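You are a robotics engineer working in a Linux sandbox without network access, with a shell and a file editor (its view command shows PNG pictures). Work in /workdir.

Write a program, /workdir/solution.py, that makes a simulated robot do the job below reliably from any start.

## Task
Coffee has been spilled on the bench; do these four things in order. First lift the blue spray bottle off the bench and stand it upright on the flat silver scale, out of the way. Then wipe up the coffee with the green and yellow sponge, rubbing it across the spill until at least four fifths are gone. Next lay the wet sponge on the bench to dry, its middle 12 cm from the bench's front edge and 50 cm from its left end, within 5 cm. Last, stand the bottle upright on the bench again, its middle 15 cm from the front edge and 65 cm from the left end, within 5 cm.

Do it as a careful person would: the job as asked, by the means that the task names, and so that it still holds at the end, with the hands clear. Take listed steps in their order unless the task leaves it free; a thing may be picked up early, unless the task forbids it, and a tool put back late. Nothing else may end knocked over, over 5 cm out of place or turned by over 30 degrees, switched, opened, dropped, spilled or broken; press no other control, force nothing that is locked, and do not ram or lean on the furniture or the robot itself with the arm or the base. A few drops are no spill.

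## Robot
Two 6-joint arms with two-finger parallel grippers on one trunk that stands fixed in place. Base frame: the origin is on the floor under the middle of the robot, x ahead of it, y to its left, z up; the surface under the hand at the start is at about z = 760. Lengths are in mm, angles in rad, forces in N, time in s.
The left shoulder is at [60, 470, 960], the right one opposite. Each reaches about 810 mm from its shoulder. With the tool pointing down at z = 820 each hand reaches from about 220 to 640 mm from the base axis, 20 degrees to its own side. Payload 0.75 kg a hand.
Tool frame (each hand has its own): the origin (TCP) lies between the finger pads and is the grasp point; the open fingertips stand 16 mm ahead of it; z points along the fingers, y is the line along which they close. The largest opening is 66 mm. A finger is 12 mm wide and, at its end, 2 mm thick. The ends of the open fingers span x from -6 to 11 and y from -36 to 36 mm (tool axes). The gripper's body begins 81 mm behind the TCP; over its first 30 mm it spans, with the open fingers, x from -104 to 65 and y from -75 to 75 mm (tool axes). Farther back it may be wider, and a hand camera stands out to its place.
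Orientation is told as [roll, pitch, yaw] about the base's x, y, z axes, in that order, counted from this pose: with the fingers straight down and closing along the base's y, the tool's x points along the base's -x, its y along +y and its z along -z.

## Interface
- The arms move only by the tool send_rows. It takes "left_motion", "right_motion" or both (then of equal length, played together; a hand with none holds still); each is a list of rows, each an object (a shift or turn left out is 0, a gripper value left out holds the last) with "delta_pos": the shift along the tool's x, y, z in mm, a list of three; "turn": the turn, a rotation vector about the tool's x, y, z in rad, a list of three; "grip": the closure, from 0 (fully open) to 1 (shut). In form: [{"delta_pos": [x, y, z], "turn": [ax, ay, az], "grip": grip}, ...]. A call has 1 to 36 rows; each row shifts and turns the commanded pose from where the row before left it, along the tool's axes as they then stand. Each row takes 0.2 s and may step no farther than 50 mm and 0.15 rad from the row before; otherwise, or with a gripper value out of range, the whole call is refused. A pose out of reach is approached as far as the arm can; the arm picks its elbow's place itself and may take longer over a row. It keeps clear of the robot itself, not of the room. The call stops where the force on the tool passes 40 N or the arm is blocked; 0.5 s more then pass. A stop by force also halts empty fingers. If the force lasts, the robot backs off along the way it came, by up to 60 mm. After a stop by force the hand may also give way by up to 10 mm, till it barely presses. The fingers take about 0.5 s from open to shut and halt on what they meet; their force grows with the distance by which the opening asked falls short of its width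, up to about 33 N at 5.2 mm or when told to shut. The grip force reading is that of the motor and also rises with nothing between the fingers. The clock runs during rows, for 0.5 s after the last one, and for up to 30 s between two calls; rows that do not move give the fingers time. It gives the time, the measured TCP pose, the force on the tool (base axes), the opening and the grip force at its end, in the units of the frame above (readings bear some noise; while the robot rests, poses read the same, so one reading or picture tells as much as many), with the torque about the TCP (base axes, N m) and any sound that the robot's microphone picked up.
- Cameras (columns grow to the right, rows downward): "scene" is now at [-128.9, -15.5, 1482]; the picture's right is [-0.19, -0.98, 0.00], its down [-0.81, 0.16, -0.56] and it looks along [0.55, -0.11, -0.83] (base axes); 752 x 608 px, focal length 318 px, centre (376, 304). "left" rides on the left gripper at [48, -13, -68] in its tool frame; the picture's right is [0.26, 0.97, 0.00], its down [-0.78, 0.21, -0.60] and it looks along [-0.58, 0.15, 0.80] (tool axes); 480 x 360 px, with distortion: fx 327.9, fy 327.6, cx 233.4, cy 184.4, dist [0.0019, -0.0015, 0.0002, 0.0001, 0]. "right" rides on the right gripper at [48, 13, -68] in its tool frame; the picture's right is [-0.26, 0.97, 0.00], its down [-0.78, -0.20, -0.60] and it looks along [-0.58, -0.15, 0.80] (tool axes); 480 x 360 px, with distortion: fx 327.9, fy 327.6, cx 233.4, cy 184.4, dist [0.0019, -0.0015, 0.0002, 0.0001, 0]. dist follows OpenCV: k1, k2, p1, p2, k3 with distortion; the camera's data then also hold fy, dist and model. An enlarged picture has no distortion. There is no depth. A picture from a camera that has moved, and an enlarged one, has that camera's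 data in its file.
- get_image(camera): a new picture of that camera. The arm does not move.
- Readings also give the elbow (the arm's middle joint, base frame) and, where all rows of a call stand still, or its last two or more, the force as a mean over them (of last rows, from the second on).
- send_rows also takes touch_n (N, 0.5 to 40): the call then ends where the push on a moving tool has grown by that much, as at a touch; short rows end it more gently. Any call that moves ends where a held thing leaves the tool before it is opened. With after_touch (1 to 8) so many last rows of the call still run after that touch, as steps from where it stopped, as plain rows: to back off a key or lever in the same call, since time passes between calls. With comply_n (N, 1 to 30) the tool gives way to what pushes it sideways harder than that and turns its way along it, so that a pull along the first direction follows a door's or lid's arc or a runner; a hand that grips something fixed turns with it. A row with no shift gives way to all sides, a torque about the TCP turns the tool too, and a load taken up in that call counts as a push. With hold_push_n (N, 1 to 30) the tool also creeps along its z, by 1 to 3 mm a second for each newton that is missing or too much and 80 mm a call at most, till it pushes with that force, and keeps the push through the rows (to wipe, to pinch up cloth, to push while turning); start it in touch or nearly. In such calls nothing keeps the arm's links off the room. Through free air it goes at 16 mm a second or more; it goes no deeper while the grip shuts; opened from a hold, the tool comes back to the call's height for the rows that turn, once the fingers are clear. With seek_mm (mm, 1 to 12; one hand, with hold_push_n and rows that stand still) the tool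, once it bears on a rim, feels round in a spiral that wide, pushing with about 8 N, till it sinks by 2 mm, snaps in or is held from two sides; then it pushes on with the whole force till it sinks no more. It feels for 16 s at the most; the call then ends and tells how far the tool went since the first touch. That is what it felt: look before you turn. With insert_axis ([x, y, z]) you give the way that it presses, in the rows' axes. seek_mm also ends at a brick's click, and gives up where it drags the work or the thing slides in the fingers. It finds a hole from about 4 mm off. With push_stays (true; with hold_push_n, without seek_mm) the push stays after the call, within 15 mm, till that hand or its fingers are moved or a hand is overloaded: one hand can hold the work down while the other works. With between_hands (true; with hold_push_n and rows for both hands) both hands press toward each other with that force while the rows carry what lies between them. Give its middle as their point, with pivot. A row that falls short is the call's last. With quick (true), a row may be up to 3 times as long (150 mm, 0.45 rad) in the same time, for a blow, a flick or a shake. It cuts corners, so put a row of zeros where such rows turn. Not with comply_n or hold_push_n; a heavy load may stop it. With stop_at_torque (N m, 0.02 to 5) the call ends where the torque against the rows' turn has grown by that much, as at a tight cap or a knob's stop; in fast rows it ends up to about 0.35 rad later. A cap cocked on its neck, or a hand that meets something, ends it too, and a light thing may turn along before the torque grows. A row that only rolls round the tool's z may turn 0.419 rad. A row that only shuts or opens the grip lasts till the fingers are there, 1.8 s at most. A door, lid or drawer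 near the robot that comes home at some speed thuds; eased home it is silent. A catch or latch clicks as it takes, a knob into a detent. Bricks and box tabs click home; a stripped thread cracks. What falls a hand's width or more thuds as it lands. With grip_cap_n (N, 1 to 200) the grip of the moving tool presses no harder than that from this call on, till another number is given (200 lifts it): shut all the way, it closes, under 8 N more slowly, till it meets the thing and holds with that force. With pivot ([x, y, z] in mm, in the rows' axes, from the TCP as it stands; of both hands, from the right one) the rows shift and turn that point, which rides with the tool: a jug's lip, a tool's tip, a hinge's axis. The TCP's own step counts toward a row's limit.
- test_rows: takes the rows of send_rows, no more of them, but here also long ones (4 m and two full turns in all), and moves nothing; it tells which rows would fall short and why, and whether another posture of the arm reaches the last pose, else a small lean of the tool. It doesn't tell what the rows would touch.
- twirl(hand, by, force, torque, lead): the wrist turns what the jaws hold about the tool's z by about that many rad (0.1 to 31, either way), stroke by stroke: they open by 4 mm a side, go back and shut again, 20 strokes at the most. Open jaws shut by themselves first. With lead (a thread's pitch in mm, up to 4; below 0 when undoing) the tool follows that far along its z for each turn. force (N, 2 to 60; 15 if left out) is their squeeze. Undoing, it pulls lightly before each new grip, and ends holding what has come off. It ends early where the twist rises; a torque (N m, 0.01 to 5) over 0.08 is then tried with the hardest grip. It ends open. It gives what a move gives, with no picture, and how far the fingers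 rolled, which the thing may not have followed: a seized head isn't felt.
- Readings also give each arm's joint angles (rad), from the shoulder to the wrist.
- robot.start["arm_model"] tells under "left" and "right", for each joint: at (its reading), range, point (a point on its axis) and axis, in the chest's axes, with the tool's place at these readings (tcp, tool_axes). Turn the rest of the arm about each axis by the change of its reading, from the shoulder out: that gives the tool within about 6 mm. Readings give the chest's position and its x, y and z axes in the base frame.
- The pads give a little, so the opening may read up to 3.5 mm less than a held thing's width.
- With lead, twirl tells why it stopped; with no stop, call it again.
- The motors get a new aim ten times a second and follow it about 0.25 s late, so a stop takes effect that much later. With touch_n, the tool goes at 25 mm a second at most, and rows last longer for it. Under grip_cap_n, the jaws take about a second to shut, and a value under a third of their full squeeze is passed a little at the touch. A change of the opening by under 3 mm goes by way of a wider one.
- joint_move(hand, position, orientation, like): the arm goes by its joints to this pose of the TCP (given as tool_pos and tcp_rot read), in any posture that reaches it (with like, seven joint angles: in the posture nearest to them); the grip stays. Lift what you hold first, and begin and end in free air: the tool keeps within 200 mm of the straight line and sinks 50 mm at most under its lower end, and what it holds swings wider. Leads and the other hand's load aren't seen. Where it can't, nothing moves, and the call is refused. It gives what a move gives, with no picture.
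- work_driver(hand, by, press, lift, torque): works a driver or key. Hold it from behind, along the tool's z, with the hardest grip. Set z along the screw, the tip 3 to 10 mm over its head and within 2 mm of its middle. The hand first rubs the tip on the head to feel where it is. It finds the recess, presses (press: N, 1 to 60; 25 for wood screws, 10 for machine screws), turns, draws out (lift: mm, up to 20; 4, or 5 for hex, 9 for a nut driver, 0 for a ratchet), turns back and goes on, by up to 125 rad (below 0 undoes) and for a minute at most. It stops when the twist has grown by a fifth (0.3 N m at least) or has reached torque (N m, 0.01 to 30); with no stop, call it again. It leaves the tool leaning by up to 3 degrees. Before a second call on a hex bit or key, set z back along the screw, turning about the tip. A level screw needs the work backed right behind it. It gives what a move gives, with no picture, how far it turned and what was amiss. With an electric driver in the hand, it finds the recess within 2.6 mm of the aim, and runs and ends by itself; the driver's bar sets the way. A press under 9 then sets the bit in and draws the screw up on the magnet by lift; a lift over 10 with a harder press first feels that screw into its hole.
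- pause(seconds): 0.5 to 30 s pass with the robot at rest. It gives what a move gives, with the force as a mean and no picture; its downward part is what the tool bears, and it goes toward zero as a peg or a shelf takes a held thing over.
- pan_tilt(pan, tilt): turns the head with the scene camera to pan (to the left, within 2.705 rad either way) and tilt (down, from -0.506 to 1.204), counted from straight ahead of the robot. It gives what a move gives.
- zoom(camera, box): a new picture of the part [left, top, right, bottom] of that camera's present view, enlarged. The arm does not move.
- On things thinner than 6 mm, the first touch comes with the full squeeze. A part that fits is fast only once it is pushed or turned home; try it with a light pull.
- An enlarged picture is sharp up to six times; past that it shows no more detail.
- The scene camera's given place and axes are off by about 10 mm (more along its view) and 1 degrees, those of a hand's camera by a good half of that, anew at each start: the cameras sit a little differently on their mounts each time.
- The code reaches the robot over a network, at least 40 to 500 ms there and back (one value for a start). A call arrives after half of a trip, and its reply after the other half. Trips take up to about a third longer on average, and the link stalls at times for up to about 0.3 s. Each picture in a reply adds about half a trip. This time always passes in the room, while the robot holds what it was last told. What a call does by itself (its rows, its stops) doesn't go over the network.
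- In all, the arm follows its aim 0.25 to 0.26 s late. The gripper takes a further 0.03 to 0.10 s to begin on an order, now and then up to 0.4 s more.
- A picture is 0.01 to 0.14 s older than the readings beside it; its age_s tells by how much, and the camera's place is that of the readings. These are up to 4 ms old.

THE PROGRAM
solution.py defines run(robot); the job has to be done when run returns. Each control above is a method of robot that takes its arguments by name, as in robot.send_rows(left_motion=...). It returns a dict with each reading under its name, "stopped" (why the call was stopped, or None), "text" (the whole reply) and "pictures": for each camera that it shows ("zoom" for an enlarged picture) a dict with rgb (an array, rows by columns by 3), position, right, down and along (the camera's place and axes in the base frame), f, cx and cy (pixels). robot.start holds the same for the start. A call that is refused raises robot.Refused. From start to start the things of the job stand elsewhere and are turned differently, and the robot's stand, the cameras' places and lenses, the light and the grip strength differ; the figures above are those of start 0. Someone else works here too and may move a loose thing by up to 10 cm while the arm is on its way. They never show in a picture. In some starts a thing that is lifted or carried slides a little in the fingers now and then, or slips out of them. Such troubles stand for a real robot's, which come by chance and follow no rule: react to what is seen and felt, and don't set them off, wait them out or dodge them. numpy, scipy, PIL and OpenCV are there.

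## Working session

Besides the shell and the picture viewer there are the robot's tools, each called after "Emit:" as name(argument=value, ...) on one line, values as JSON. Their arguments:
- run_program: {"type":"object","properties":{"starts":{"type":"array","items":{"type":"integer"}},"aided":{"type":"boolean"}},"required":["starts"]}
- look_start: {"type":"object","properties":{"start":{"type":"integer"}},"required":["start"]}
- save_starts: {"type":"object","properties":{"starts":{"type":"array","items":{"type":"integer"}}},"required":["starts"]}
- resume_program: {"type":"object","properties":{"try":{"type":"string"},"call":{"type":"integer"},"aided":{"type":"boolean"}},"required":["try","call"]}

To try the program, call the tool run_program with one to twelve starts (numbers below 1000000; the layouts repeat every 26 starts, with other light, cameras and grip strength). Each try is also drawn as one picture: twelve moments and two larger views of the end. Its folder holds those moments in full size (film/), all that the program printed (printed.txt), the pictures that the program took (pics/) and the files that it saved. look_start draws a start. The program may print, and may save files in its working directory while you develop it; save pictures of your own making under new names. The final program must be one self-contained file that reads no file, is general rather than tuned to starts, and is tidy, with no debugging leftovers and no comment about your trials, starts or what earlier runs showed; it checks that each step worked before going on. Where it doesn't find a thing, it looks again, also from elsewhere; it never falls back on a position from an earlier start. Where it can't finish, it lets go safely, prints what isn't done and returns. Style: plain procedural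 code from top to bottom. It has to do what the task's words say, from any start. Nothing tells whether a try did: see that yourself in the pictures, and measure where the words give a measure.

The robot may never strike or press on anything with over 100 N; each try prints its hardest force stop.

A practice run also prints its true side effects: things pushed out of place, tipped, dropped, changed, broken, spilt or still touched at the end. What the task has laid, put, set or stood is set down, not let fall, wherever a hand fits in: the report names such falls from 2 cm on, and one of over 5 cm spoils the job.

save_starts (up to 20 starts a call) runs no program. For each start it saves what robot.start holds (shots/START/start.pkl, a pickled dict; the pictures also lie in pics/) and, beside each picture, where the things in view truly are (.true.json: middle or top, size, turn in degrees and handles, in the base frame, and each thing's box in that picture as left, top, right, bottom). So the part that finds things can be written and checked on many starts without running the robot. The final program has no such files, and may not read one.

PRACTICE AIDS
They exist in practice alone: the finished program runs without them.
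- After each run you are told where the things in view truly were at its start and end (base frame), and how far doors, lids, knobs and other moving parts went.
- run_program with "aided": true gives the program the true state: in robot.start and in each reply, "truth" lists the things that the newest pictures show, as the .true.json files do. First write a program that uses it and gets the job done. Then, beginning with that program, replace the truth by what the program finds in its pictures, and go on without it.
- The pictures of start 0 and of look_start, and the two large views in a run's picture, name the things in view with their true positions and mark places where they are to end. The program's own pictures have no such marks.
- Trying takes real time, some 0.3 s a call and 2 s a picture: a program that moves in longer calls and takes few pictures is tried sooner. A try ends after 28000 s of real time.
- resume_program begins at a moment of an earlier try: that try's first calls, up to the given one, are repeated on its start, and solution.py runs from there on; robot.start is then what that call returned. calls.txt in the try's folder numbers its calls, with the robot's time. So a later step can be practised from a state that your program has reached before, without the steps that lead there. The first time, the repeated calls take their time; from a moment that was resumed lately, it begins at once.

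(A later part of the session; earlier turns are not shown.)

```bash
cd /workdir && cat build.sh && wc -l src/*.py && cat src/a_head.py src/b_vision.py
```

```text
#!/bin/sh
cd /workdir; cat src/a_head.py src/b_vision.py src/c_motion.py src/d_look.py src/e_task.py > solution.py
[ "$1" = final ] || cat src/z_debug.py >> solution.py
python3 -c "import ast;ast.parse(open('solution.py').read())"
   53 src/a_head.py
  346 src/b_vision.py
  187 src/c_motion.py
  169 src/d_look.py
  322 src/e_task.py
   70 src/z_debug.py
 1147 total
"""Stand a spray bottle on the scale, wipe up a coffee spill, then put sponge and bottle in their places.

Lengths are in mm, angles in rad, all in the base frame unless a name says otherwise.
A pose is a position and a rotation matrix.
"""
import itertools

import cv2
import numpy as np
from scipy.ndimage import map_coordinates
from scipy.optimize import minimize
from scipy.spatial.transform import Rotation

# The task: places as (from the bench's front edge, from its left end).
SPONGE_PLACE = (120.0, 500.0)
BOTTLE_PLACE = (150.0, 650.0)

# The things.
BENCH_Z = 760.0
SCALE_TOP_Z = BENCH_Z + 18.0
SCALE_HALF = np.array([110.0, 85.0])
SCALE_MARKS = np.array([[-85.0, 0.0], [-85.0, -55.0]])
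PAN_BEHIND_MIDDLE = 18.0
SPONGE_HALF = np.array([47.0, 32.3])
SPONGE_HEIGHT = 32.0

# Where the TCP holds the bottle and where the fingertips hold the sponge, in the things' own frames.
BOTTLE_GRIP = np.array([2.0, 0.0, 211.0])
SPONGE_GRIP = np.array([0.0, 0.0, 11.0])
CARRY_HEIGHT = 42.0
SPONGE_LIFT = 24.0

# The robot.
UP = np.array([0.0, 0.0, 1.0])
TOOL_DOWN = np.diag([-1.0, 1.0, -1.0])
SHOULDER = {"left": np.array([60.0, 470.0, 960.0]), "right": np.array([60.0, -470.0, 960.0])}
PARK = {"left": np.array([310.0, 450.0, 1070.0]), "right": np.array([310.0, -500.0, 1070.0])}
TRAVEL_Z = 1050.0
UPPER_ARM, FOREARM, WRIST_TO_TCP = 306.0, 300.0, 200.0
JOINT_LAG = np.array([2.0, 14.0, 0.0, 7.0, 3.0, 3.0, 2.0]) / 1000
FINGERTIPS = np.array([2.0, 0.0, 16.0])
# Outline of one open finger in the tool frame, as the hand camera sees it.
FINGER_OUTLINE = np.array([[14.2, 45.3, -14], [7.2, 34.6, 16], [7.0, 33.3, 16], [-2.8, 33.3, 16], [-12.0, 35.4, -14]])

# Corners of one open finger and of the whole gripper in the tool frame, with a margin.
FINGER_HULL = np.array([[x, y, 16] for x in (-3.5, 8) for y in (33, 35.5)] + [[x, y, -45] for x in (-23, 23) for y in (36, 58)])
GRIPPER_HULL = np.array([[x, side * y, z] for side in (1, -1) for x, y, z in (
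    (20, 25, 25), (-20, 25, 25), (80, 40, -55), (70, 85, -110), (-110, 85, -90), (55, 55, -250), (-55, 55, -250))], float)

readings = {}
known = {}


# ---------------------------------------------------------------- geometry

def about_z(angle):
    return Rotation.from_euler("z", angle).as_matrix()


def heading_of(vector):
    return float(np.arctan2(vector[1], vector[0]))


def wrap(angle):
    return (angle + np.pi) % (2 * np.pi) - np.pi


def camera_axes(pic):
    return np.array([pic["right"], pic["down"], pic["along"]]).T


def to_pixels(pic, in_camera):
    depth = np.maximum(in_camera[..., 2:], 5.0)
    return (pic["cx"], pic["cy"]) + pic["f"] * in_camera[..., :2] / depth


def project(pic, points):
    return to_pixels(pic, (np.asarray(points, float) - pic["position"]) @ camera_axes(pic))


def grid(x_range, y_range, step, z):
    """Points of a level plane; rows run along x, columns along y."""
    x, y = np.meshgrid(np.arange(*x_range, step), np.arange(*y_range, step), indexing="ij")
    return np.dstack([x, y, np.full(x.shape, z)])


def sample(pic, image, points):
    """Values of an image of this picture where the points (rows by columns by 3) show."""
    pixels = project(pic, points).astype(np.float32)
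    return cv2.remap(image, pixels[..., 0], pixels[..., 1], cv2.INTER_LINEAR)


# ---------------------------------------------------------------- colours and shapes

def ramp(value, zero, one):
    return np.clip((value - zero) / (one - zero), 0, 1)


def colour_maps(pic):
    """How strongly each pixel has each colour of interest, from 0 to 1."""
    if "colours" not in pic:
        smooth = cv2.GaussianBlur(pic["rgb"].astype(np.float32) / 255, (0, 0), 0.7)
        hue, sat, val = cv2.split(cv2.cvtColor(smooth, cv2.COLOR_RGB2HSV))
        lit = ramp(val, 0.04, 0.09)
        blue = ramp(hue, 195, 205) * ramp(hue, 255, 240) * ramp(sat, 0.35, 0.65) * lit
        green = ramp(hue, 70, 95) * ramp(hue, 185, 170) * ramp(sat, 0.11, 0.22) * lit
        pic["colours"] = {
            "orange": ramp(hue, 8, 16) * ramp(hue, 48, 42) * ramp(sat, 0.55, 0.8) * ramp(val, 0.08, 0.16),
            "yellow": ramp(hue, 24, 34) * ramp(hue, 95, 70) * ramp(sat, 0.4, 0.6) * lit,
            "brown": ramp(hue, 2, 10) * ramp(hue, 50, 42) * ramp(sat, 0.45, 0.7) * lit,
            "green": green,
            "blue": blue,
            "blue or green": np.minimum(blue + green, 1),
            "saturation": sat,
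            "log": np.log(smooth.mean(axis=2) + 0.03),
        }
    return pic["colours"]


def oval(half_x, half_y, z, power=1.0):
    angle = np.linspace(0, 2 * np.pi, 20, endpoint=False)
    unit = np.c_[np.cos(angle), np.sin(angle)]
    return np.c_[np.sign(unit) * abs(unit) ** power * (half_x, half_y), np.full(len(angle), z)]


def slab(outline_xz, half_y):
    return np.array([[x, y, z] for x, z in outline_xz for y in (-half_y, half_y)], float)


def rounded_block(half, radius, z_low, z_high):
    angle = np.radians(np.arange(7.5, 360, 15))
    unit = np.c_[np.cos(angle), np.sin(angle)]
    outline = np.sign(unit) * (half - radius) + unit * radius
    return np.array([[x, y, z] for x, y in outline for z in (z_low, z_high)])


# Each thing is a set of convex parts with their share of two colours. Its origin is the middle of
# its underside and z points up; x points along the bottle's nozzle and along the sponge's length.
BOTTLE = {
    "name": "bottle",
    "carried at": BOTTLE_GRIP[2] + CARRY_HEIGHT,
    "most lean": np.radians(76),
    "colours": ("orange", "blue or green"),
    "weights": (1.0, 0.5),
    "yaws": np.radians(np.arange(0, 360, 30)),
    "parts": [
        ((0, 1), np.r_[oval(41, 26, 4, 0.8), oval(41, 26, 15, 0.8)]),
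        ((0, 0.85), np.r_[oval(41, 26, 15, 0.8), oval(41, 26, 57, 0.8)]),
        ((0, 0), np.r_[oval(41, 27, 15, 0.8)[12:19], oval(41, 27, 57, 0.8)[12:19]]),
        ((0, 0.95), np.r_[oval(41, 26, 57, 0.8), oval(41, 26, 86, 0.8)]),
        ((0, 1), np.r_[oval(41, 26, 86, 0.8), oval(27, 19, 115), oval(12, 12, 142)]),
        ((0, 1), np.r_[oval(12.5, 12.5, 142), oval(12.5, 12.5, 164)]),
        ((1, 0), np.r_[oval(16, 16, 164), oval(16, 16, 181.5)]),
        ((1, 0), np.r_[oval(10, 10, 181.5), oval(10, 10, 196)]),
        ((0, 0), slab([(-38, 194), (0, 194), (45, 203), (45, 224), (-27, 225)], 11.6)),
        ((0, 0), slab([(-41, 183.5), (-35, 183.5), (-18, 194), (-27, 225)], 11.6)),
        ((1, 0), slab([(45, 206), (58, 206), (58, 221), (45, 221)], 7.5)),
        ((1, 0), slab([(32, 203), (38, 203), (46.7, 176.5), (40.7, 176.5)], 6.4)),
        ((1, 0), slab([(39.6, 156), (43.8, 156), (46.7, 176.5), (40.7, 176.5)], 6.4)),
    ],
}
SPONGE = {
    "name": "sponge",
    "carried at": 40.0,
    "most lean": np.radians(40),
    "colours": ("green", "yellow"),
    "weights": (1.0, 0.5),
    "yaws": np.radians(np.arange(0, 180, 30)),
    "parts": [
        ((0, 1), rounded_block(SPONGE_HALF, 8, 0, 25)),
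        ((1, 0), rounded_block(SPONGE_HALF - 0.5, 8, 25, SPONGE_HEIGHT - 0.5)),
    ],
}
# How far off a first guess at a pose may be: shifts along x, y and z, tilts about x and y, and yaw.
STANDING = (40, 40, 0, 0, 0, 1.0)
GRIPPED = (30, 30, 0, 0, 0, 0.03)
HANGING = (8, 8, 18, 0.1, 0.1, 0.1)
FROM_AFAR = (30, 30, 4, 0.05, 0.05, 0.1)
FROM_NEAR = (15, 15, 4, 0.04, 0.04, 0.05)


# ---------------------------------------------------------------- fitting a shape to a picture

def outlines(pic, thing, pos, rot):
    """The parts' outlines in the picture with their colours, farthest first."""
    axes = camera_axes(pic)
    parts = [(colour, (points @ rot.T + pos - pic["position"]) @ axes) for colour, points in thing["parts"]]
    parts.sort(key=lambda part: -np.linalg.norm(part[1], axis=1).min())
    return [(colour, cv2.convexHull(to_pixels(pic, points).astype(np.float32))[:, 0]) for colour, points in parts]


def cut_window(pic, thing, pos, rot, size):
    """The colour maps around the thing, scaled so that it spans about `size` pixels."""
    corners = np.vstack([outline for _, outline in outlines(pic, thing, pos, rot)])
    limit = np.array(pic["rgb"].shape[1::-1])
    low, high = np.clip(corners.min(axis=0), 0, limit), np.clip(corners.max(axis=0), 0, limit)
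    span = max((high - low).max(), 20.0)
    low = np.clip(low - 0.35 * span, 0, limit - 8).astype(int)
    high = np.clip(high + 0.35 * span, low + 8, limit).astype(int)
    shape = np.maximum((high - low) * size / span, 4).astype(int)
    maps = colour_maps(pic)
    layers = [maps[name] for name in thing["colours"]] + [pic.get("unhidden", np.ones_like(maps["log"]))]
    cut = cv2.resize(np.dstack(layers)[low[1]:high[1], low[0]:high[0]], tuple(shape), interpolation=cv2.INTER_AREA)
    return {"low": low, "scale": shape / (high - low), "seen": cut[..., :2], "unhidden": cut[..., 2:]}


def draw(pic, thing, pos, rot, window):
    """The colour maps that the thing would give in the window."""
    rows, columns = window["seen"].shape[:2]
    canvas = np.zeros((3 * rows, 3 * columns, 3), np.uint8)
    for colour, outline in outlines(pic, thing, pos, rot):
        corners = (outline + 0.5 - window["low"]) * 3 * window["scale"] - 0.5
        cv2.fillConvexPoly(canvas, np.round(16 * corners).astype(np.int32), (255 * colour[0], 255 * colour[1], 0), 8, 4)
    return cv2.resize(canvas, (columns, rows), interpolation=cv2.INTER_AREA)[..., :2].astype(np.float32) / 255


def nudged(pos, rot, change, pivot):
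    """The pose shifted by change[:3], turned about its z by change[5] and tilted about the pivot by change[3:5]."""
    tilt = Rotation.from_rotvec(np.r_[change[3:5], 0]).as_matrix()
    return pivot + tilt @ (pos + change[:3] - pivot), tilt @ rot @ about_z(change[5])


def refine(pic, thing, pos, rot, spread, sizes, rounds=8):
    """The pose near the given one that fits the picture best, found by Gauss-Newton steps in ever finer windows.

    `spread` tells how far off each number of nudged() is likely to be; 0 keeps that number as it is.
    """
    spread = np.array(spread, float)
    pivot = pic.get("pivot", pos)
    change = np.zeros(6)
    for size in sizes:
        window = cut_window(pic, thing, *nudged(pos, rot, change, pivot), size)
        pixel = np.linalg.norm(pos - pic["position"]) / (pic["f"] * window["scale"][0])
        blur = max(1.0, 55 / size)
        weight = window["unhidden"] * np.float32(thing["weights"]) * np.float32(pixel * np.sqrt(1.4 * blur / size))
        steps = np.diag(np.repeat([0.7, 0.014], 3) * pixel)[spread > 0]

        def misfit(trial):
            drawn = draw(pic, thing, *nudged(pos, rot, trial, pivot), window)
            return np.r_[cv2.GaussianBlur((drawn - window["seen"]) * weight, (0, 0), blur).ravel(), trial / (spread + 1e-9)]

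        error = misfit(change)
        for _ in range(rounds):
            slopes = np.array([misfit(change + step) - misfit(change - step) for step in steps]) / 2
            stride = -np.linalg.solve(slopes @ slopes.T, slopes @ error) @ steps
            trials = [(misfit(change + share * stride), share) for share in (2.0, 1.0, 0.4)]
            better, share = min(trials, key=lambda trial: trial[0] @ trial[0])
            if better @ better > 0.9999 * (error @ error):
                break
            change, error = change + share * stride, better
    return nudged(pos, rot, change, pivot)


def agreement(pic, thing, pos, rot):
    """For each of the thing's two colours, the share of its expected area that shows that colour."""
    window = cut_window(pic, thing, pos, rot, 100)
    drawn = draw(pic, thing, pos, rot, window) * window["unhidden"]
    return np.minimum(drawn, window["seen"]).sum(axis=(0, 1)) / (drawn.sum(axis=(0, 1)) + 10)


def fit_standing(pic, thing, pos):
    """Pose of a thing that stands level at the height of pos, somewhere near it, at any yaw."""
    fits = [refine(pic, thing, pos, about_z(yaw), STANDING, (36,), 5) for yaw in thing["yaws"]]
    fits.sort(key=lambda fit: -agreement(pic, thing, *fit) @ thing["weights"])
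    fits = [refine(pic, thing, *fit, STANDING, (110,)) for fit in fits[:3]]
    return max(fits, key=lambda fit: agreement(pic, thing, *fit) @ thing["weights"])


def peaks(score, points, count, apart):
    """The places of the highest scores, some way apart."""
    score, found = score.copy(), []
    while len(found) < count and score.max() > 0.1:
        found.append(points[np.unravel_index(score.argmax(), score.shape)])
        score[np.linalg.norm(points - found[-1], axis=2) < apart] = 0
    return found


def bottle_candidates(pic):
    """Places where something blue stands up under something orange."""
    maps = colour_maps(pic)
    points = grid((200, 640), (-480, 480), 5.0, BENCH_Z)
    blue = np.mean([sample(pic, maps["blue"], points + z * UP) for z in range(90, 151, 10)], axis=0)
    orange = cv2.blur(cv2.dilate(sample(pic, maps["orange"], points + 178 * UP), np.ones((5, 5))), (7, 7))
    return peaks(cv2.blur(blue, (5, 3)) * (0.2 + 0.8 * orange), points, 4, 60)


def sponge_candidates(pic):
    """Places of sponge-sized green patches, nearer ones first."""
    maps = colour_maps(pic)
    points = grid((200, 660), (-480, 560), 5.0, BENCH_Z)
    green = cv2.blur(sample(pic, maps["green"], points + SPONGE_HEIGHT * UP), (13, 13))
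    return peaks(green * (1 - points[..., 0] / 1200), points, 4, 70)


# ---------------------------------------------------------------- bench, scale, spill and fingers in a picture

def innermost_edge(pic, start, outward, length, width):
    """The first long, straight step from light to dark on the way outward from start, at bench height.

    Gives the middle of that line and its turn from square to `outward`, or None.
    """
    maps = colour_maps(pic)
    usable = cv2.erode(np.float32(maps["blue"] < 0.15), np.ones((5, 5)))
    points = grid((0, width), (-length / 2, length / 2), 2.0, 0.0)
    turns = np.arange(-0.12, 0.121, 0.004)
    scores = []
    for turn in turns:
        sheared = points - points[..., 1:2] * (np.tan(turn), 0, 0)
        placed = sheared @ about_z(outward).T + start
        view, valid = sample(pic, maps["log"], placed), sample(pic, usable, placed) > 0.99
        scores.append((np.clip(view[:-3] - view[3:], -0.15, 0.15) * valid[:-3] * valid[3:]).mean(axis=1))
    scores = np.array(scores)
    best = cv2.GaussianBlur(scores, (3, 3), 0).max(axis=0)
    strong = np.flatnonzero(best > max(0.6 * best.max(), 0.045))
    if len(strong) == 0:
        return None
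    row = strong[0] + best[strong[0]:strong[0] + 6].argmax()
    turn = turns[cv2.GaussianBlur(scores, (3, 3), 0)[:, row].argmax()]
    return start + about_z(outward) @ (points[row, 0, 0] + 3, 0, 0), turn


def bench_edges(pic):
    """A point of the bench's front edge, a point of its left end and the heading square to the front edge."""
    front = innermost_edge(pic, np.array([420.0, 50.0, BENCH_Z]), np.pi, 800, 300)
    if front is None:
        return None
    point, heading = front
    end = innermost_edge(pic, point + about_z(heading) @ (250, 250, 0), heading + np.pi / 2, 480, 650)
    return None if end is None else (point, end[0], heading)


def scale_outline(pic, heading, around, radius):
    """Middle, yaw and clearness of the scale within `radius` of a place.

    It is a light, uncoloured rectangle with dark figures and a dark button near its front.
    """
    maps = colour_maps(pic)
    points = grid((-radius - 120, radius + 120), (-radius - 100, radius + 100), 2.5, 0.0)
    half_x, half_y = np.round(SCALE_HALF / 2.5).astype(int)
    best = (-1.0, None, None)
    for yaw in heading + np.radians(np.arange(-44, 45, 2)):
        placed = points @ about_z(yaw).T + around
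        view = sample(pic, maps["log"], placed)
        along_x = np.roll(view, -1, 0) - np.roll(view, 1, 0)
        along_y = np.roll(view, -1, 1) - np.roll(view, 1, 1)
        sides = []
        for sign in (1, -1):
            across = cv2.dilate(cv2.blur(np.clip(sign * along_x, -0.1, 0.25), (2 * half_y - 11, 1)), np.ones((3, 1)))
            lengthwise = cv2.dilate(cv2.blur(np.clip(sign * along_y, -0.1, 0.25), (1, 2 * half_x - 11)), np.ones((1, 3)))
            sides += [np.roll(across, sign * half_x, 0), np.roll(lengthwise, sign * half_y, 1)]
        specks = cv2.morphologyEx(view, cv2.MORPH_BLACKHAT, np.ones((11, 11)))
        specks = ramp(cv2.blur(np.minimum(specks, 0.5), (7, 5)), 0.05, 0.25)
        marks = np.minimum(*(np.roll(specks, np.round(-mark / 2.5).astype(int), (0, 1)) for mark in SCALE_MARKS))
        coloured = cv2.blur(sample(pic, maps["blue or green"], placed), (2 * half_y, 2 * half_x))
        score = cv2.GaussianBlur(np.mean(sides, axis=0) / 0.25 + 0.25 * marks - ramp(coloured, 0.25, 0.5), (0, 0), 0.8)
        score[(np.linalg.norm(points, axis=2) > radius) | (placed[..., 0] < 260) | (placed[..., 0] > 560)] = -1
        index = np.unravel_index(score.argmax(), score.shape)
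        if score[index] > best[0]:
            best = (float(score[index]), placed[index], yaw)
    return best[1], best[2], best[0]


def brown_patches(pic, points):
    """Mask, on a grid of bench points, of the brown patches with their glints filled in."""
    brown = np.uint8(sample(pic, colour_maps(pic)["brown"], points) > 0.5)
    contours, _ = cv2.findContours(brown, cv2.RETR_EXTERNAL, cv2.CHAIN_APPROX_SIMPLE)
    return cv2.drawContours(brown, contours, -1, 1, cv2.FILLED)


def finger_score(pics, offsets, gap):
    """How well the fingers' outline lies on dark-to-light edges if the camera sits off by each offset."""
    share = np.linspace(0.1, 0.9, 14)[:, None]
    starts, ends = [], []
    for side, (first, second) in itertools.product((1, -1), ((0, 1), (2, 3), (2, 3), (3, 4))):
        a, b = FINGER_OUTLINE[[first, second][::side]] * (1, side, 1)
        starts.append(a + (b - a) * share)
        ends.append(a + (b - a) * (share + 0.01))
    total = 0.0
    for pic in pics:
        here, ahead = (project(pic, np.vstack(points) - offsets[:, None]) for points in (starts, ends))
        along = (ahead - here) / np.linalg.norm(ahead - here, axis=-1, keepdims=True)
        inward = gap * along[..., ::-1] * (1, -1)
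        outer, inner = (map_coordinates(pic["level"], np.moveaxis(at[..., ::-1], -1, 0), order=1, mode="nearest")
                        for at in (here - inward, here + inward))
        total = total + np.tanh((outer - inner) / 4).mean(axis=-1)
    return total / len(pics)


def mount_offset(pics):
    """How far a hand camera sits from its stated place, from pictures (in the tool frame) of the open fingers."""
    across = np.arange(-18, 18.1, 1.5)
    offsets = np.array(list(itertools.product(across, across, np.arange(-16, 17, 4.0)))) @ camera_axes(pics[0]).T
    first = offsets[finger_score(pics, offsets, 3.5).argmax()]
    for gap in (3.0, 1.5):
        first = minimize(lambda offset: -finger_score(pics, offset[None], gap)[0], first, method="Nelder-Mead",
                         options={"initial_simplex": first + np.eye(4, 3, -1), "xatol": 0.03, "fatol": 1e-4}).x
    return first
```

```bash
cd /workdir && cat src/c_motion.py src/d_look.py
```

```text
# ---------------------------------------------------------------- moving

def tool_pose(hand):
    rot = Rotation.from_euler("xyz", readings[hand + "_tcp_rot"]).as_matrix() @ TOOL_DOWN
    return np.array(readings[hand + "_tool_pos"], float), rot


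def attitude(heading, lean):
    """Tool rotation with the fingers leaning from straight down toward `heading` and closing across it."""
    return Rotation.from_euler("yz", [-lean, heading]).as_matrix() @ TOOL_DOWN


def outward(hand, pos):
    return heading_of(pos - SHOULDER[hand])


def wrist_from_shoulder(hand, pos, rot):
    return pos - WRIST_TO_TCP * rot[:, 2] - SHOULDER[hand]


def strain(hand, pos, rot):
    """How awkward the pose is for the arm; infinite out of reach.

    It grows as elbow or wrist straighten and as forearm or tool roll toward the ends of their ranges.
    """
    wrist = wrist_from_shoulder(hand, pos, rot)
    distance = np.linalg.norm(wrist)
    if not 170 < distance < UPPER_ARM + FOREARM - 8:
        return np.inf
    slope = np.arcsin(wrist[2] / distance) - np.arccos((distance**2 + FOREARM**2 - UPPER_ARM**2) / (2 * distance * FOREARM))
    turn = attitude(heading_of(wrist), slope + np.pi / 2).T @ rot
    bend = np.arccos(np.clip(turn[2, 2], -1, 1))
    roll = max(abs(heading_of(turn[:, 2])), np.pi - abs(heading_of(turn[2])))
    excess = np.maximum([(distance - 480) / 80, (distance - 530) / 30, (0.4 - bend) / 0.25, (roll - 2.0) / 0.4], 0)
    return excess @ excess if bend < 2.1 else np.inf


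def between(start, end, share):
    turn = Rotation.from_matrix(start[1].T @ end[1]).as_rotvec()
    return start[0] + share * (end[0] - start[0]), start[1] @ Rotation.from_rotvec(share * turn).as_matrix()


def forward(hand, joints):
    """The tool's pose at these joint angles, and how it shifts and turns with each joint."""
    model = known["arms"][hand]
    shift, rot = np.array(readings["chest position"]), np.transpose(readings["chest axes"])
    points, axes = [], []
    for point, axis, turn in zip(np.array(model["point"]), np.array(model["axis"]), joints - model["at"]):
        points.append(shift + rot @ point)
        axes.append(rot @ axis)
        rot = rot @ Rotation.from_rotvec(axis * turn).as_matrix()
        shift = points[-1] - rot @ point
    pos = shift + rot @ model["tcp"]
    return pos, rot @ np.transpose(model["tool_axes"]), np.c_[np.cross(axes, pos - points), axes].T


def joints_for(hand, pose, joints):
    """The joint angles, near the given ones, that put the tool at the pose."""
    weight = np.repeat([1 / WRIST_TO_TCP, 1.0], 3)
    for _ in range(3):
        pos, rot, slopes = forward(hand, joints)
        error = np.r_[pose[0] - pos, Rotation.from_matrix(pose[1] @ rot.T).as_rotvec()] * weight
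        slopes = slopes * weight[:, None]
        joints = joints + slopes.T @ np.linalg.solve(slopes @ slopes.T + 1e-3 * np.eye(6), error)
    return joints


def present_joints(hand):
    return joints_for(hand, tool_pose(hand), np.array(readings[hand + "_joint angles"]))


def line(start, end, step):
    """Poses from one to another, easing in and out, no farther apart than `step`."""
    angle = Rotation.from_matrix(start[1].T @ end[1]).magnitude()
    count = max(2, int(np.ceil(1.5 * max(np.linalg.norm(end[0] - start[0]) / step, angle / min(0.1, step / 150)))))
    share = np.linspace(0, 1, count + 1)
    return [between(start, end, value) for value in share**2 * (3 - 2 * share)]


def rows_through(poses):
    return [{"delta_pos": (rot.T @ (next_pos - pos)).tolist(), "turn": Rotation.from_matrix(rot.T @ next_rot).as_rotvec().tolist()}
            for (pos, rot), (next_pos, next_rot) in zip(poses, poses[1:])]


def send(robot, hand, rows, **options):
    for first in range(0, len(rows), 36):
        readings.update(robot.send_rows(**{hand + "_motion": rows[first:first + 36]}, **options))
        if readings["stopped"]:
            known[hand + " lead"] = 0 * JOINT_LAG
            raise RuntimeError(f"the {hand} arm was stopped: {readings['stopped']}")


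def follow(robot, hand, poses):
    """Takes the tool through the poses, the first of which is its present one.

    Friction holds each joint some way behind its aim, so the aim leads by that much in the joint's direction of travel.
    """
    joints, lead = present_joints(hand), known.get(hand + " lead", 0 * JOINT_LAG)
    aims = []
    for pose in poses:
        before, joints = joints, joints_for(hand, pose, joints)
        lead = np.clip(lead + 10 * (joints - before), -JOINT_LAG, JOINT_LAG)
        ahead = forward(hand, joints)[2] @ lead
        aims.append((pose[0] + ahead[:3], Rotation.from_rotvec(ahead[3:]).as_matrix() @ pose[1]))
    send(robot, hand, rows_through(aims))
    known[hand + " lead"] = np.clip(joints + lead - present_joints(hand), -JOINT_LAG, JOINT_LAG)


def stretched(hand, pos, rot):
    return np.linalg.norm(wrist_from_shoulder(hand, pos, rot)) > 525


def move(robot, hand, pos, rot, step=30.0, within=np.inf):
    """Goes straight to the pose, and again till it is `within` that distance.

    On a stretched arm the joints' friction reads as a large force, so there it goes slowly, and after
    a stop by force it eases off upward and tries again, more slowly still.
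    """
    stops = runs = 0
    while runs < 4:
        slow = stretched(hand, pos, rot) or stretched(hand, *tool_pose(hand))
        try:
            follow(robot, hand, line(tool_pose(hand), (pos, rot), min(step, 16.0 / (1 + 1.5 * stops)) if slow else step))
        except RuntimeError:
            stops += 1
            if stops == 3 or not slow or "force" not in readings["stopped"]:
                raise
            here, turned = tool_pose(hand)
            send(robot, hand, rows_through(line((here, turned), (here + 8 * UP, turned), 3.0)))
            continue
        runs += 1
        if np.linalg.norm(tool_pose(hand)[0] - pos) < within:
            break
    here, turned = tool_pose(hand)
    if np.linalg.norm(here - pos) > within + 8 or Rotation.from_matrix(turned.T @ rot).magnitude() > 0.12:
        raise RuntimeError(f"the {hand} arm fell short of its aim")


def set_grip(robot, hand, closure, **options):
    send(robot, hand, [{"grip": closure}, {}], **options)
    return readings[hand + "_opening"]


def overhead(hand, pos, rot):
    """The place over pos at travelling height, drawn in toward the shoulder as far as the arm needs."""
    high = np.r_[pos[:2], max(pos[2], TRAVEL_Z)]
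    inward = about_z(outward(hand, pos)) @ (-10, 0, 0)
    return min((high + count * inward for count in range(16)), key=lambda place: max(strain(hand, place, rot), 0.6))


def park(robot, hand):
    """Takes the empty hand up over everything and out to its own side."""
    pos, rot = tool_pose(hand)
    if np.linalg.norm(pos - PARK[hand]) > 30:
        if pos[2] < TRAVEL_Z - 15:
            move(robot, hand, overhead(hand, pos, rot), rot)
        move(robot, hand, PARK[hand], attitude(outward(hand, PARK[hand]), 0.0))


def travel(robot, hand, pos, rot):
    """Brings the parked hand to a pose from above."""
    if pos[2] < TRAVEL_Z - 40:
        move(robot, hand, overhead(hand, pos, rot), rot)
    move(robot, hand, pos, rot)


def lower_till_borne(robot, hand, depth):
    """Lowers the hand by short steps till it lags behind them because what it holds bears on something."""
    (x, y, _), rot = tool_pose(hand)
    lags = 0
    for _ in range(int(depth / 5)):
        height = tool_pose(hand)[0][2]
        move(robot, hand, np.array([x, y, height - 5]), rot)
        lags = lags + 1 if height - tool_pose(hand)[0][2] < 2.2 else 0
        if lags == 5 or lags >= 2 and readings[hand + "_wrist_force"][2] > 7:
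            return
    raise RuntimeError("nothing was felt under the hand")


def release(robot, hand):
    """Opens the fingers and draws them back along their length and upward."""
    set_grip(robot, hand, 0.0)
    pos, rot = tool_pose(hand)
    if pos[2] < TRAVEL_Z - 30:
        move(robot, hand, pos - rot @ (0, 0, 80 + 30 * rot[2, 2]) + 12 * UP, rot, 20.0)


# ---------------------------------------------------------------- looking

HEAD_POSES = ((0.15, 0.95), (0.5, 0.85), (-0.25, 0.9))


def scene_pictures(robot):
    """Whole pictures of the bench, one head pose after another for as long as they are asked for."""
    for pan, tilt in HEAD_POSES:
        if abs(np.subtract(readings["head pan, tilt"], (pan, tilt))).max() > 0.03:
            readings.update(robot.pan_tilt(pan=pan, tilt=tilt))
        known["scene"] = robot.get_image(camera="scene")["pictures"]["scene"]
        yield known["scene"]


def zoom_on(robot, point, radius):
    """An enlarged picture of what lies within `radius` of the point."""
    pic = known["scene"]
    half = pic["f"] * radius / ((point - pic["position"]) @ pic["along"])
    limit = np.array(pic["rgb"].shape[1::-1])
    middle = np.clip(project(pic, point), half, limit - half)
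    box = np.clip(np.r_[middle - half, middle + half], 0, np.r_[limit, limit])
    return robot.zoom(camera="scene", box=[int(value) for value in box])["pictures"]["zoom"]


def find_bench(robot):
    """The bench's front left corner and its axes: away from the front edge, and to the left."""
    for pic in scene_pictures(robot):
        edges = bench_edges(pic)
        if edges is not None:
            front, end, heading = edges
            axes = about_z(heading)
            return front + axes[:, 1] * ((end - front) @ axes[:, 1]), axes
    raise RuntimeError("the bench's edges were not found")


def bench_place(from_front, from_left):
    corner, axes = known["bench"]
    return corner + axes @ (from_front, -from_left, 0)


def find_scale(robot):
    """The pose of the middle of the scale's top; once it is known, only its surroundings are searched."""
    around, radius = (known["scale"][0], 120) if "scale" in known else (np.array([400.0, 0.0, SCALE_TOP_Z]), 450)
    for pic in scene_pictures(robot):
        middle, yaw, clearness = scale_outline(pic, heading_of(known["bench"][1][:, 0]), around, radius)
        if clearness > 0.65:
            return middle, about_z(yaw)
    raise RuntimeError("the scale was not found")


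def on_scale(pos, margin=0.0):
    middle, rot = known["scale"]
    return bool((abs((pos - middle) @ rot)[:2] < SCALE_HALF - margin).all())


def find_bottle(robot):
    """The pose of the standing bottle, as the scene camera has it."""
    for pic in scene_pictures(robot):
        for place in bottle_candidates(pic):
            close = zoom_on(robot, place + 120 * UP, 170)
            pos, rot = fit_standing(close, BOTTLE, place)
            if on_scale(pos - (20, 0, 0), 10):
                pos, rot = fit_standing(close, BOTTLE, np.r_[pos[0] - 15, pos[1], SCALE_TOP_Z])
            if (agreement(close, BOTTLE, pos, rot) > (0.6, 0.6)).all():
                return pos, rot
    raise RuntimeError("no standing bottle was found")


def sight_bottle(robot, hand, pos, rot, spread):
    """The pose of the bottle in the hand, near the expected one, as the scene camera has it; None if it doesn't show."""
    close = zoom_on(robot, pos + 110 * UP, 190)
    tcp, tool = tool_pose(hand)
    forearm = [end + corner for end in (tcp - WRIST_TO_TCP * tool[:, 2], readings[hand + "_elbow"])
               for corner in np.r_[np.eye(3), -np.eye(3)] * 70]
    maps = colour_maps(close)
    free = free_view(close, (tcp + GRIPPER_HULL @ tool.T, forearm))
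    close["unhidden"] = np.maximum(free, np.maximum(maps["orange"], maps["blue or green"]))
    close["pivot"] = pos + rot @ BOTTLE_GRIP
    fit = refine(close, BOTTLE, pos, rot, spread, (30, 60, 120))
    return fit if agreement(close, BOTTLE, *fit)[1] > 0.5 else None


def find_sponge(robot):
    """The pose of the lying sponge, as the scene camera has it."""
    for pic in scene_pictures(robot):
        for place in sponge_candidates(pic):
            close = zoom_on(robot, place + 16 * UP, 130)
            pos, rot = fit_standing(close, SPONGE, place)
            if (agreement(close, SPONGE, pos, rot) > (0.75, 0.4)).all():
                return pos, rot
    raise RuntimeError("the sponge was not found")


def find_spill(robot):
    """Bench points, 1 mm apart, of the largest brown patch."""
    for pic in scene_pictures(robot):
        front = bench_place(0, 600)
        points = grid((front[0], front[0] + 280), (-450, 450), 2.0, BENCH_Z)
        middle, rot = known["scale"]
        clear = (abs((points - middle) @ rot)[..., :2] > SCALE_HALF + 20).any(axis=2)
        count, labels, stats, _ = cv2.connectedComponentsWithStats(brown_patches(pic, points) * clear)
        if count > 1 and stats[1:, cv2.CC_STAT_AREA].max() > 150:
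            close, points = look_at_patch(robot, points[labels == 1 + stats[1:, cv2.CC_STAT_AREA].argmax()])
            return points[brown_patches(close, points) > 0]
    raise RuntimeError("the spill was not found")


def look_at_patch(robot, patch):
    """An enlarged picture of a patch of the bench, and a grid of points that covers the patch and its surroundings."""
    low, high = patch.min(axis=0) - 15, patch.max(axis=0) + 15
    close = zoom_on(robot, patch.mean(axis=0), np.linalg.norm(high - low) / 2 + 30)
    return close, grid((low[0], high[0]), (low[1], high[1]), 1.0, BENCH_Z)


def coffee_left(robot, spill):
    """The points of the spill that don't yet look like the bare bench around it."""
    close, points = look_at_patch(robot, spill)
    rim = np.concatenate([points[0], points[-1], points[:, 0], points[:, -1]])
    maps = colour_maps(close)
    tint, light = (sample(close, maps[name], spill[None])[0] - np.median(sample(close, maps[name], rim[None]))
                   for name in ("saturation", "log"))
    return spill[(tint > 0.17) | (light < -0.7)]


def free_view(pic, bodies):
    """1 where none of the convex bodies covers the picture."""
    mask = np.ones(pic["rgb"].shape[:2], np.float32)
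    for corners in bodies:
        cv2.fillConvexPoly(mask, cv2.convexHull(project(pic, corners).astype(np.int32)), 0)
    return cv2.erode(mask, np.ones((5, 5)))


def hand_picture(robot, hand):
    """A picture past the open fingers, with the camera's place put right by where they show in it."""
    pic = robot.get_image(camera=hand)["pictures"][hand]
    pos, rot = tool_pose(hand)
    in_tool = {name: pic[name] @ rot for name in ("right", "down", "along")}
    level = cv2.GaussianBlur(np.sqrt(pic["rgb"].max(axis=2).astype(np.float32)), (0, 0), 1)
    views = known.setdefault(hand + " views", [])
    if len(views) < 4:
        views.append({**pic, **in_tool, "position": (pic["position"] - pos) @ rot, "level": level})
        known[hand + " mount"] = mount_offset(views)
    pic["position"] = pic["position"] + rot @ known[hand + " mount"]
    pic["unhidden"] = free_view(pic, [pos + FINGER_HULL * (1, side, 1) @ rot.T for side in (1, -1)])
    pic["pivot"] = pos
    return pic


def measure(robot, hand, thing, pos, rot, spread):
    """The thing's pose near the expected one, seen from the hand, in terms of that arm's readings.

    The hand is tilted a little from its reading, so the thing seems tilted; its place is put right for that.
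    """
    pic = hand_picture(robot, hand)
    tcp = pic["pivot"]
    found, rot = refine(pic, thing, tcp + tilt_of(rot) @ (pos - tcp), rot, spread, (22, 60, 130))
    shown = agreement(pic, thing, found, rot) @ thing["weights"]
    found = tcp + tilt_of(rot).T @ (found - tcp)
    if shown < 0.65 or rot[2, 2] < np.cos(0.2) or np.linalg.norm(found - pos) > 50:
        raise RuntimeError(f"the {thing['name']} is not where it was seen")
    return found, rot


def tilt_of(rot):
    """The least rotation that takes the vertical to this rotation's z axis."""
    axis = np.cross(UP, rot[:, 2])
    return Rotation.from_rotvec(axis / np.sinc(np.arccos(np.clip(rot[2, 2], -1, 1)) / np.pi)).as_matrix()
```

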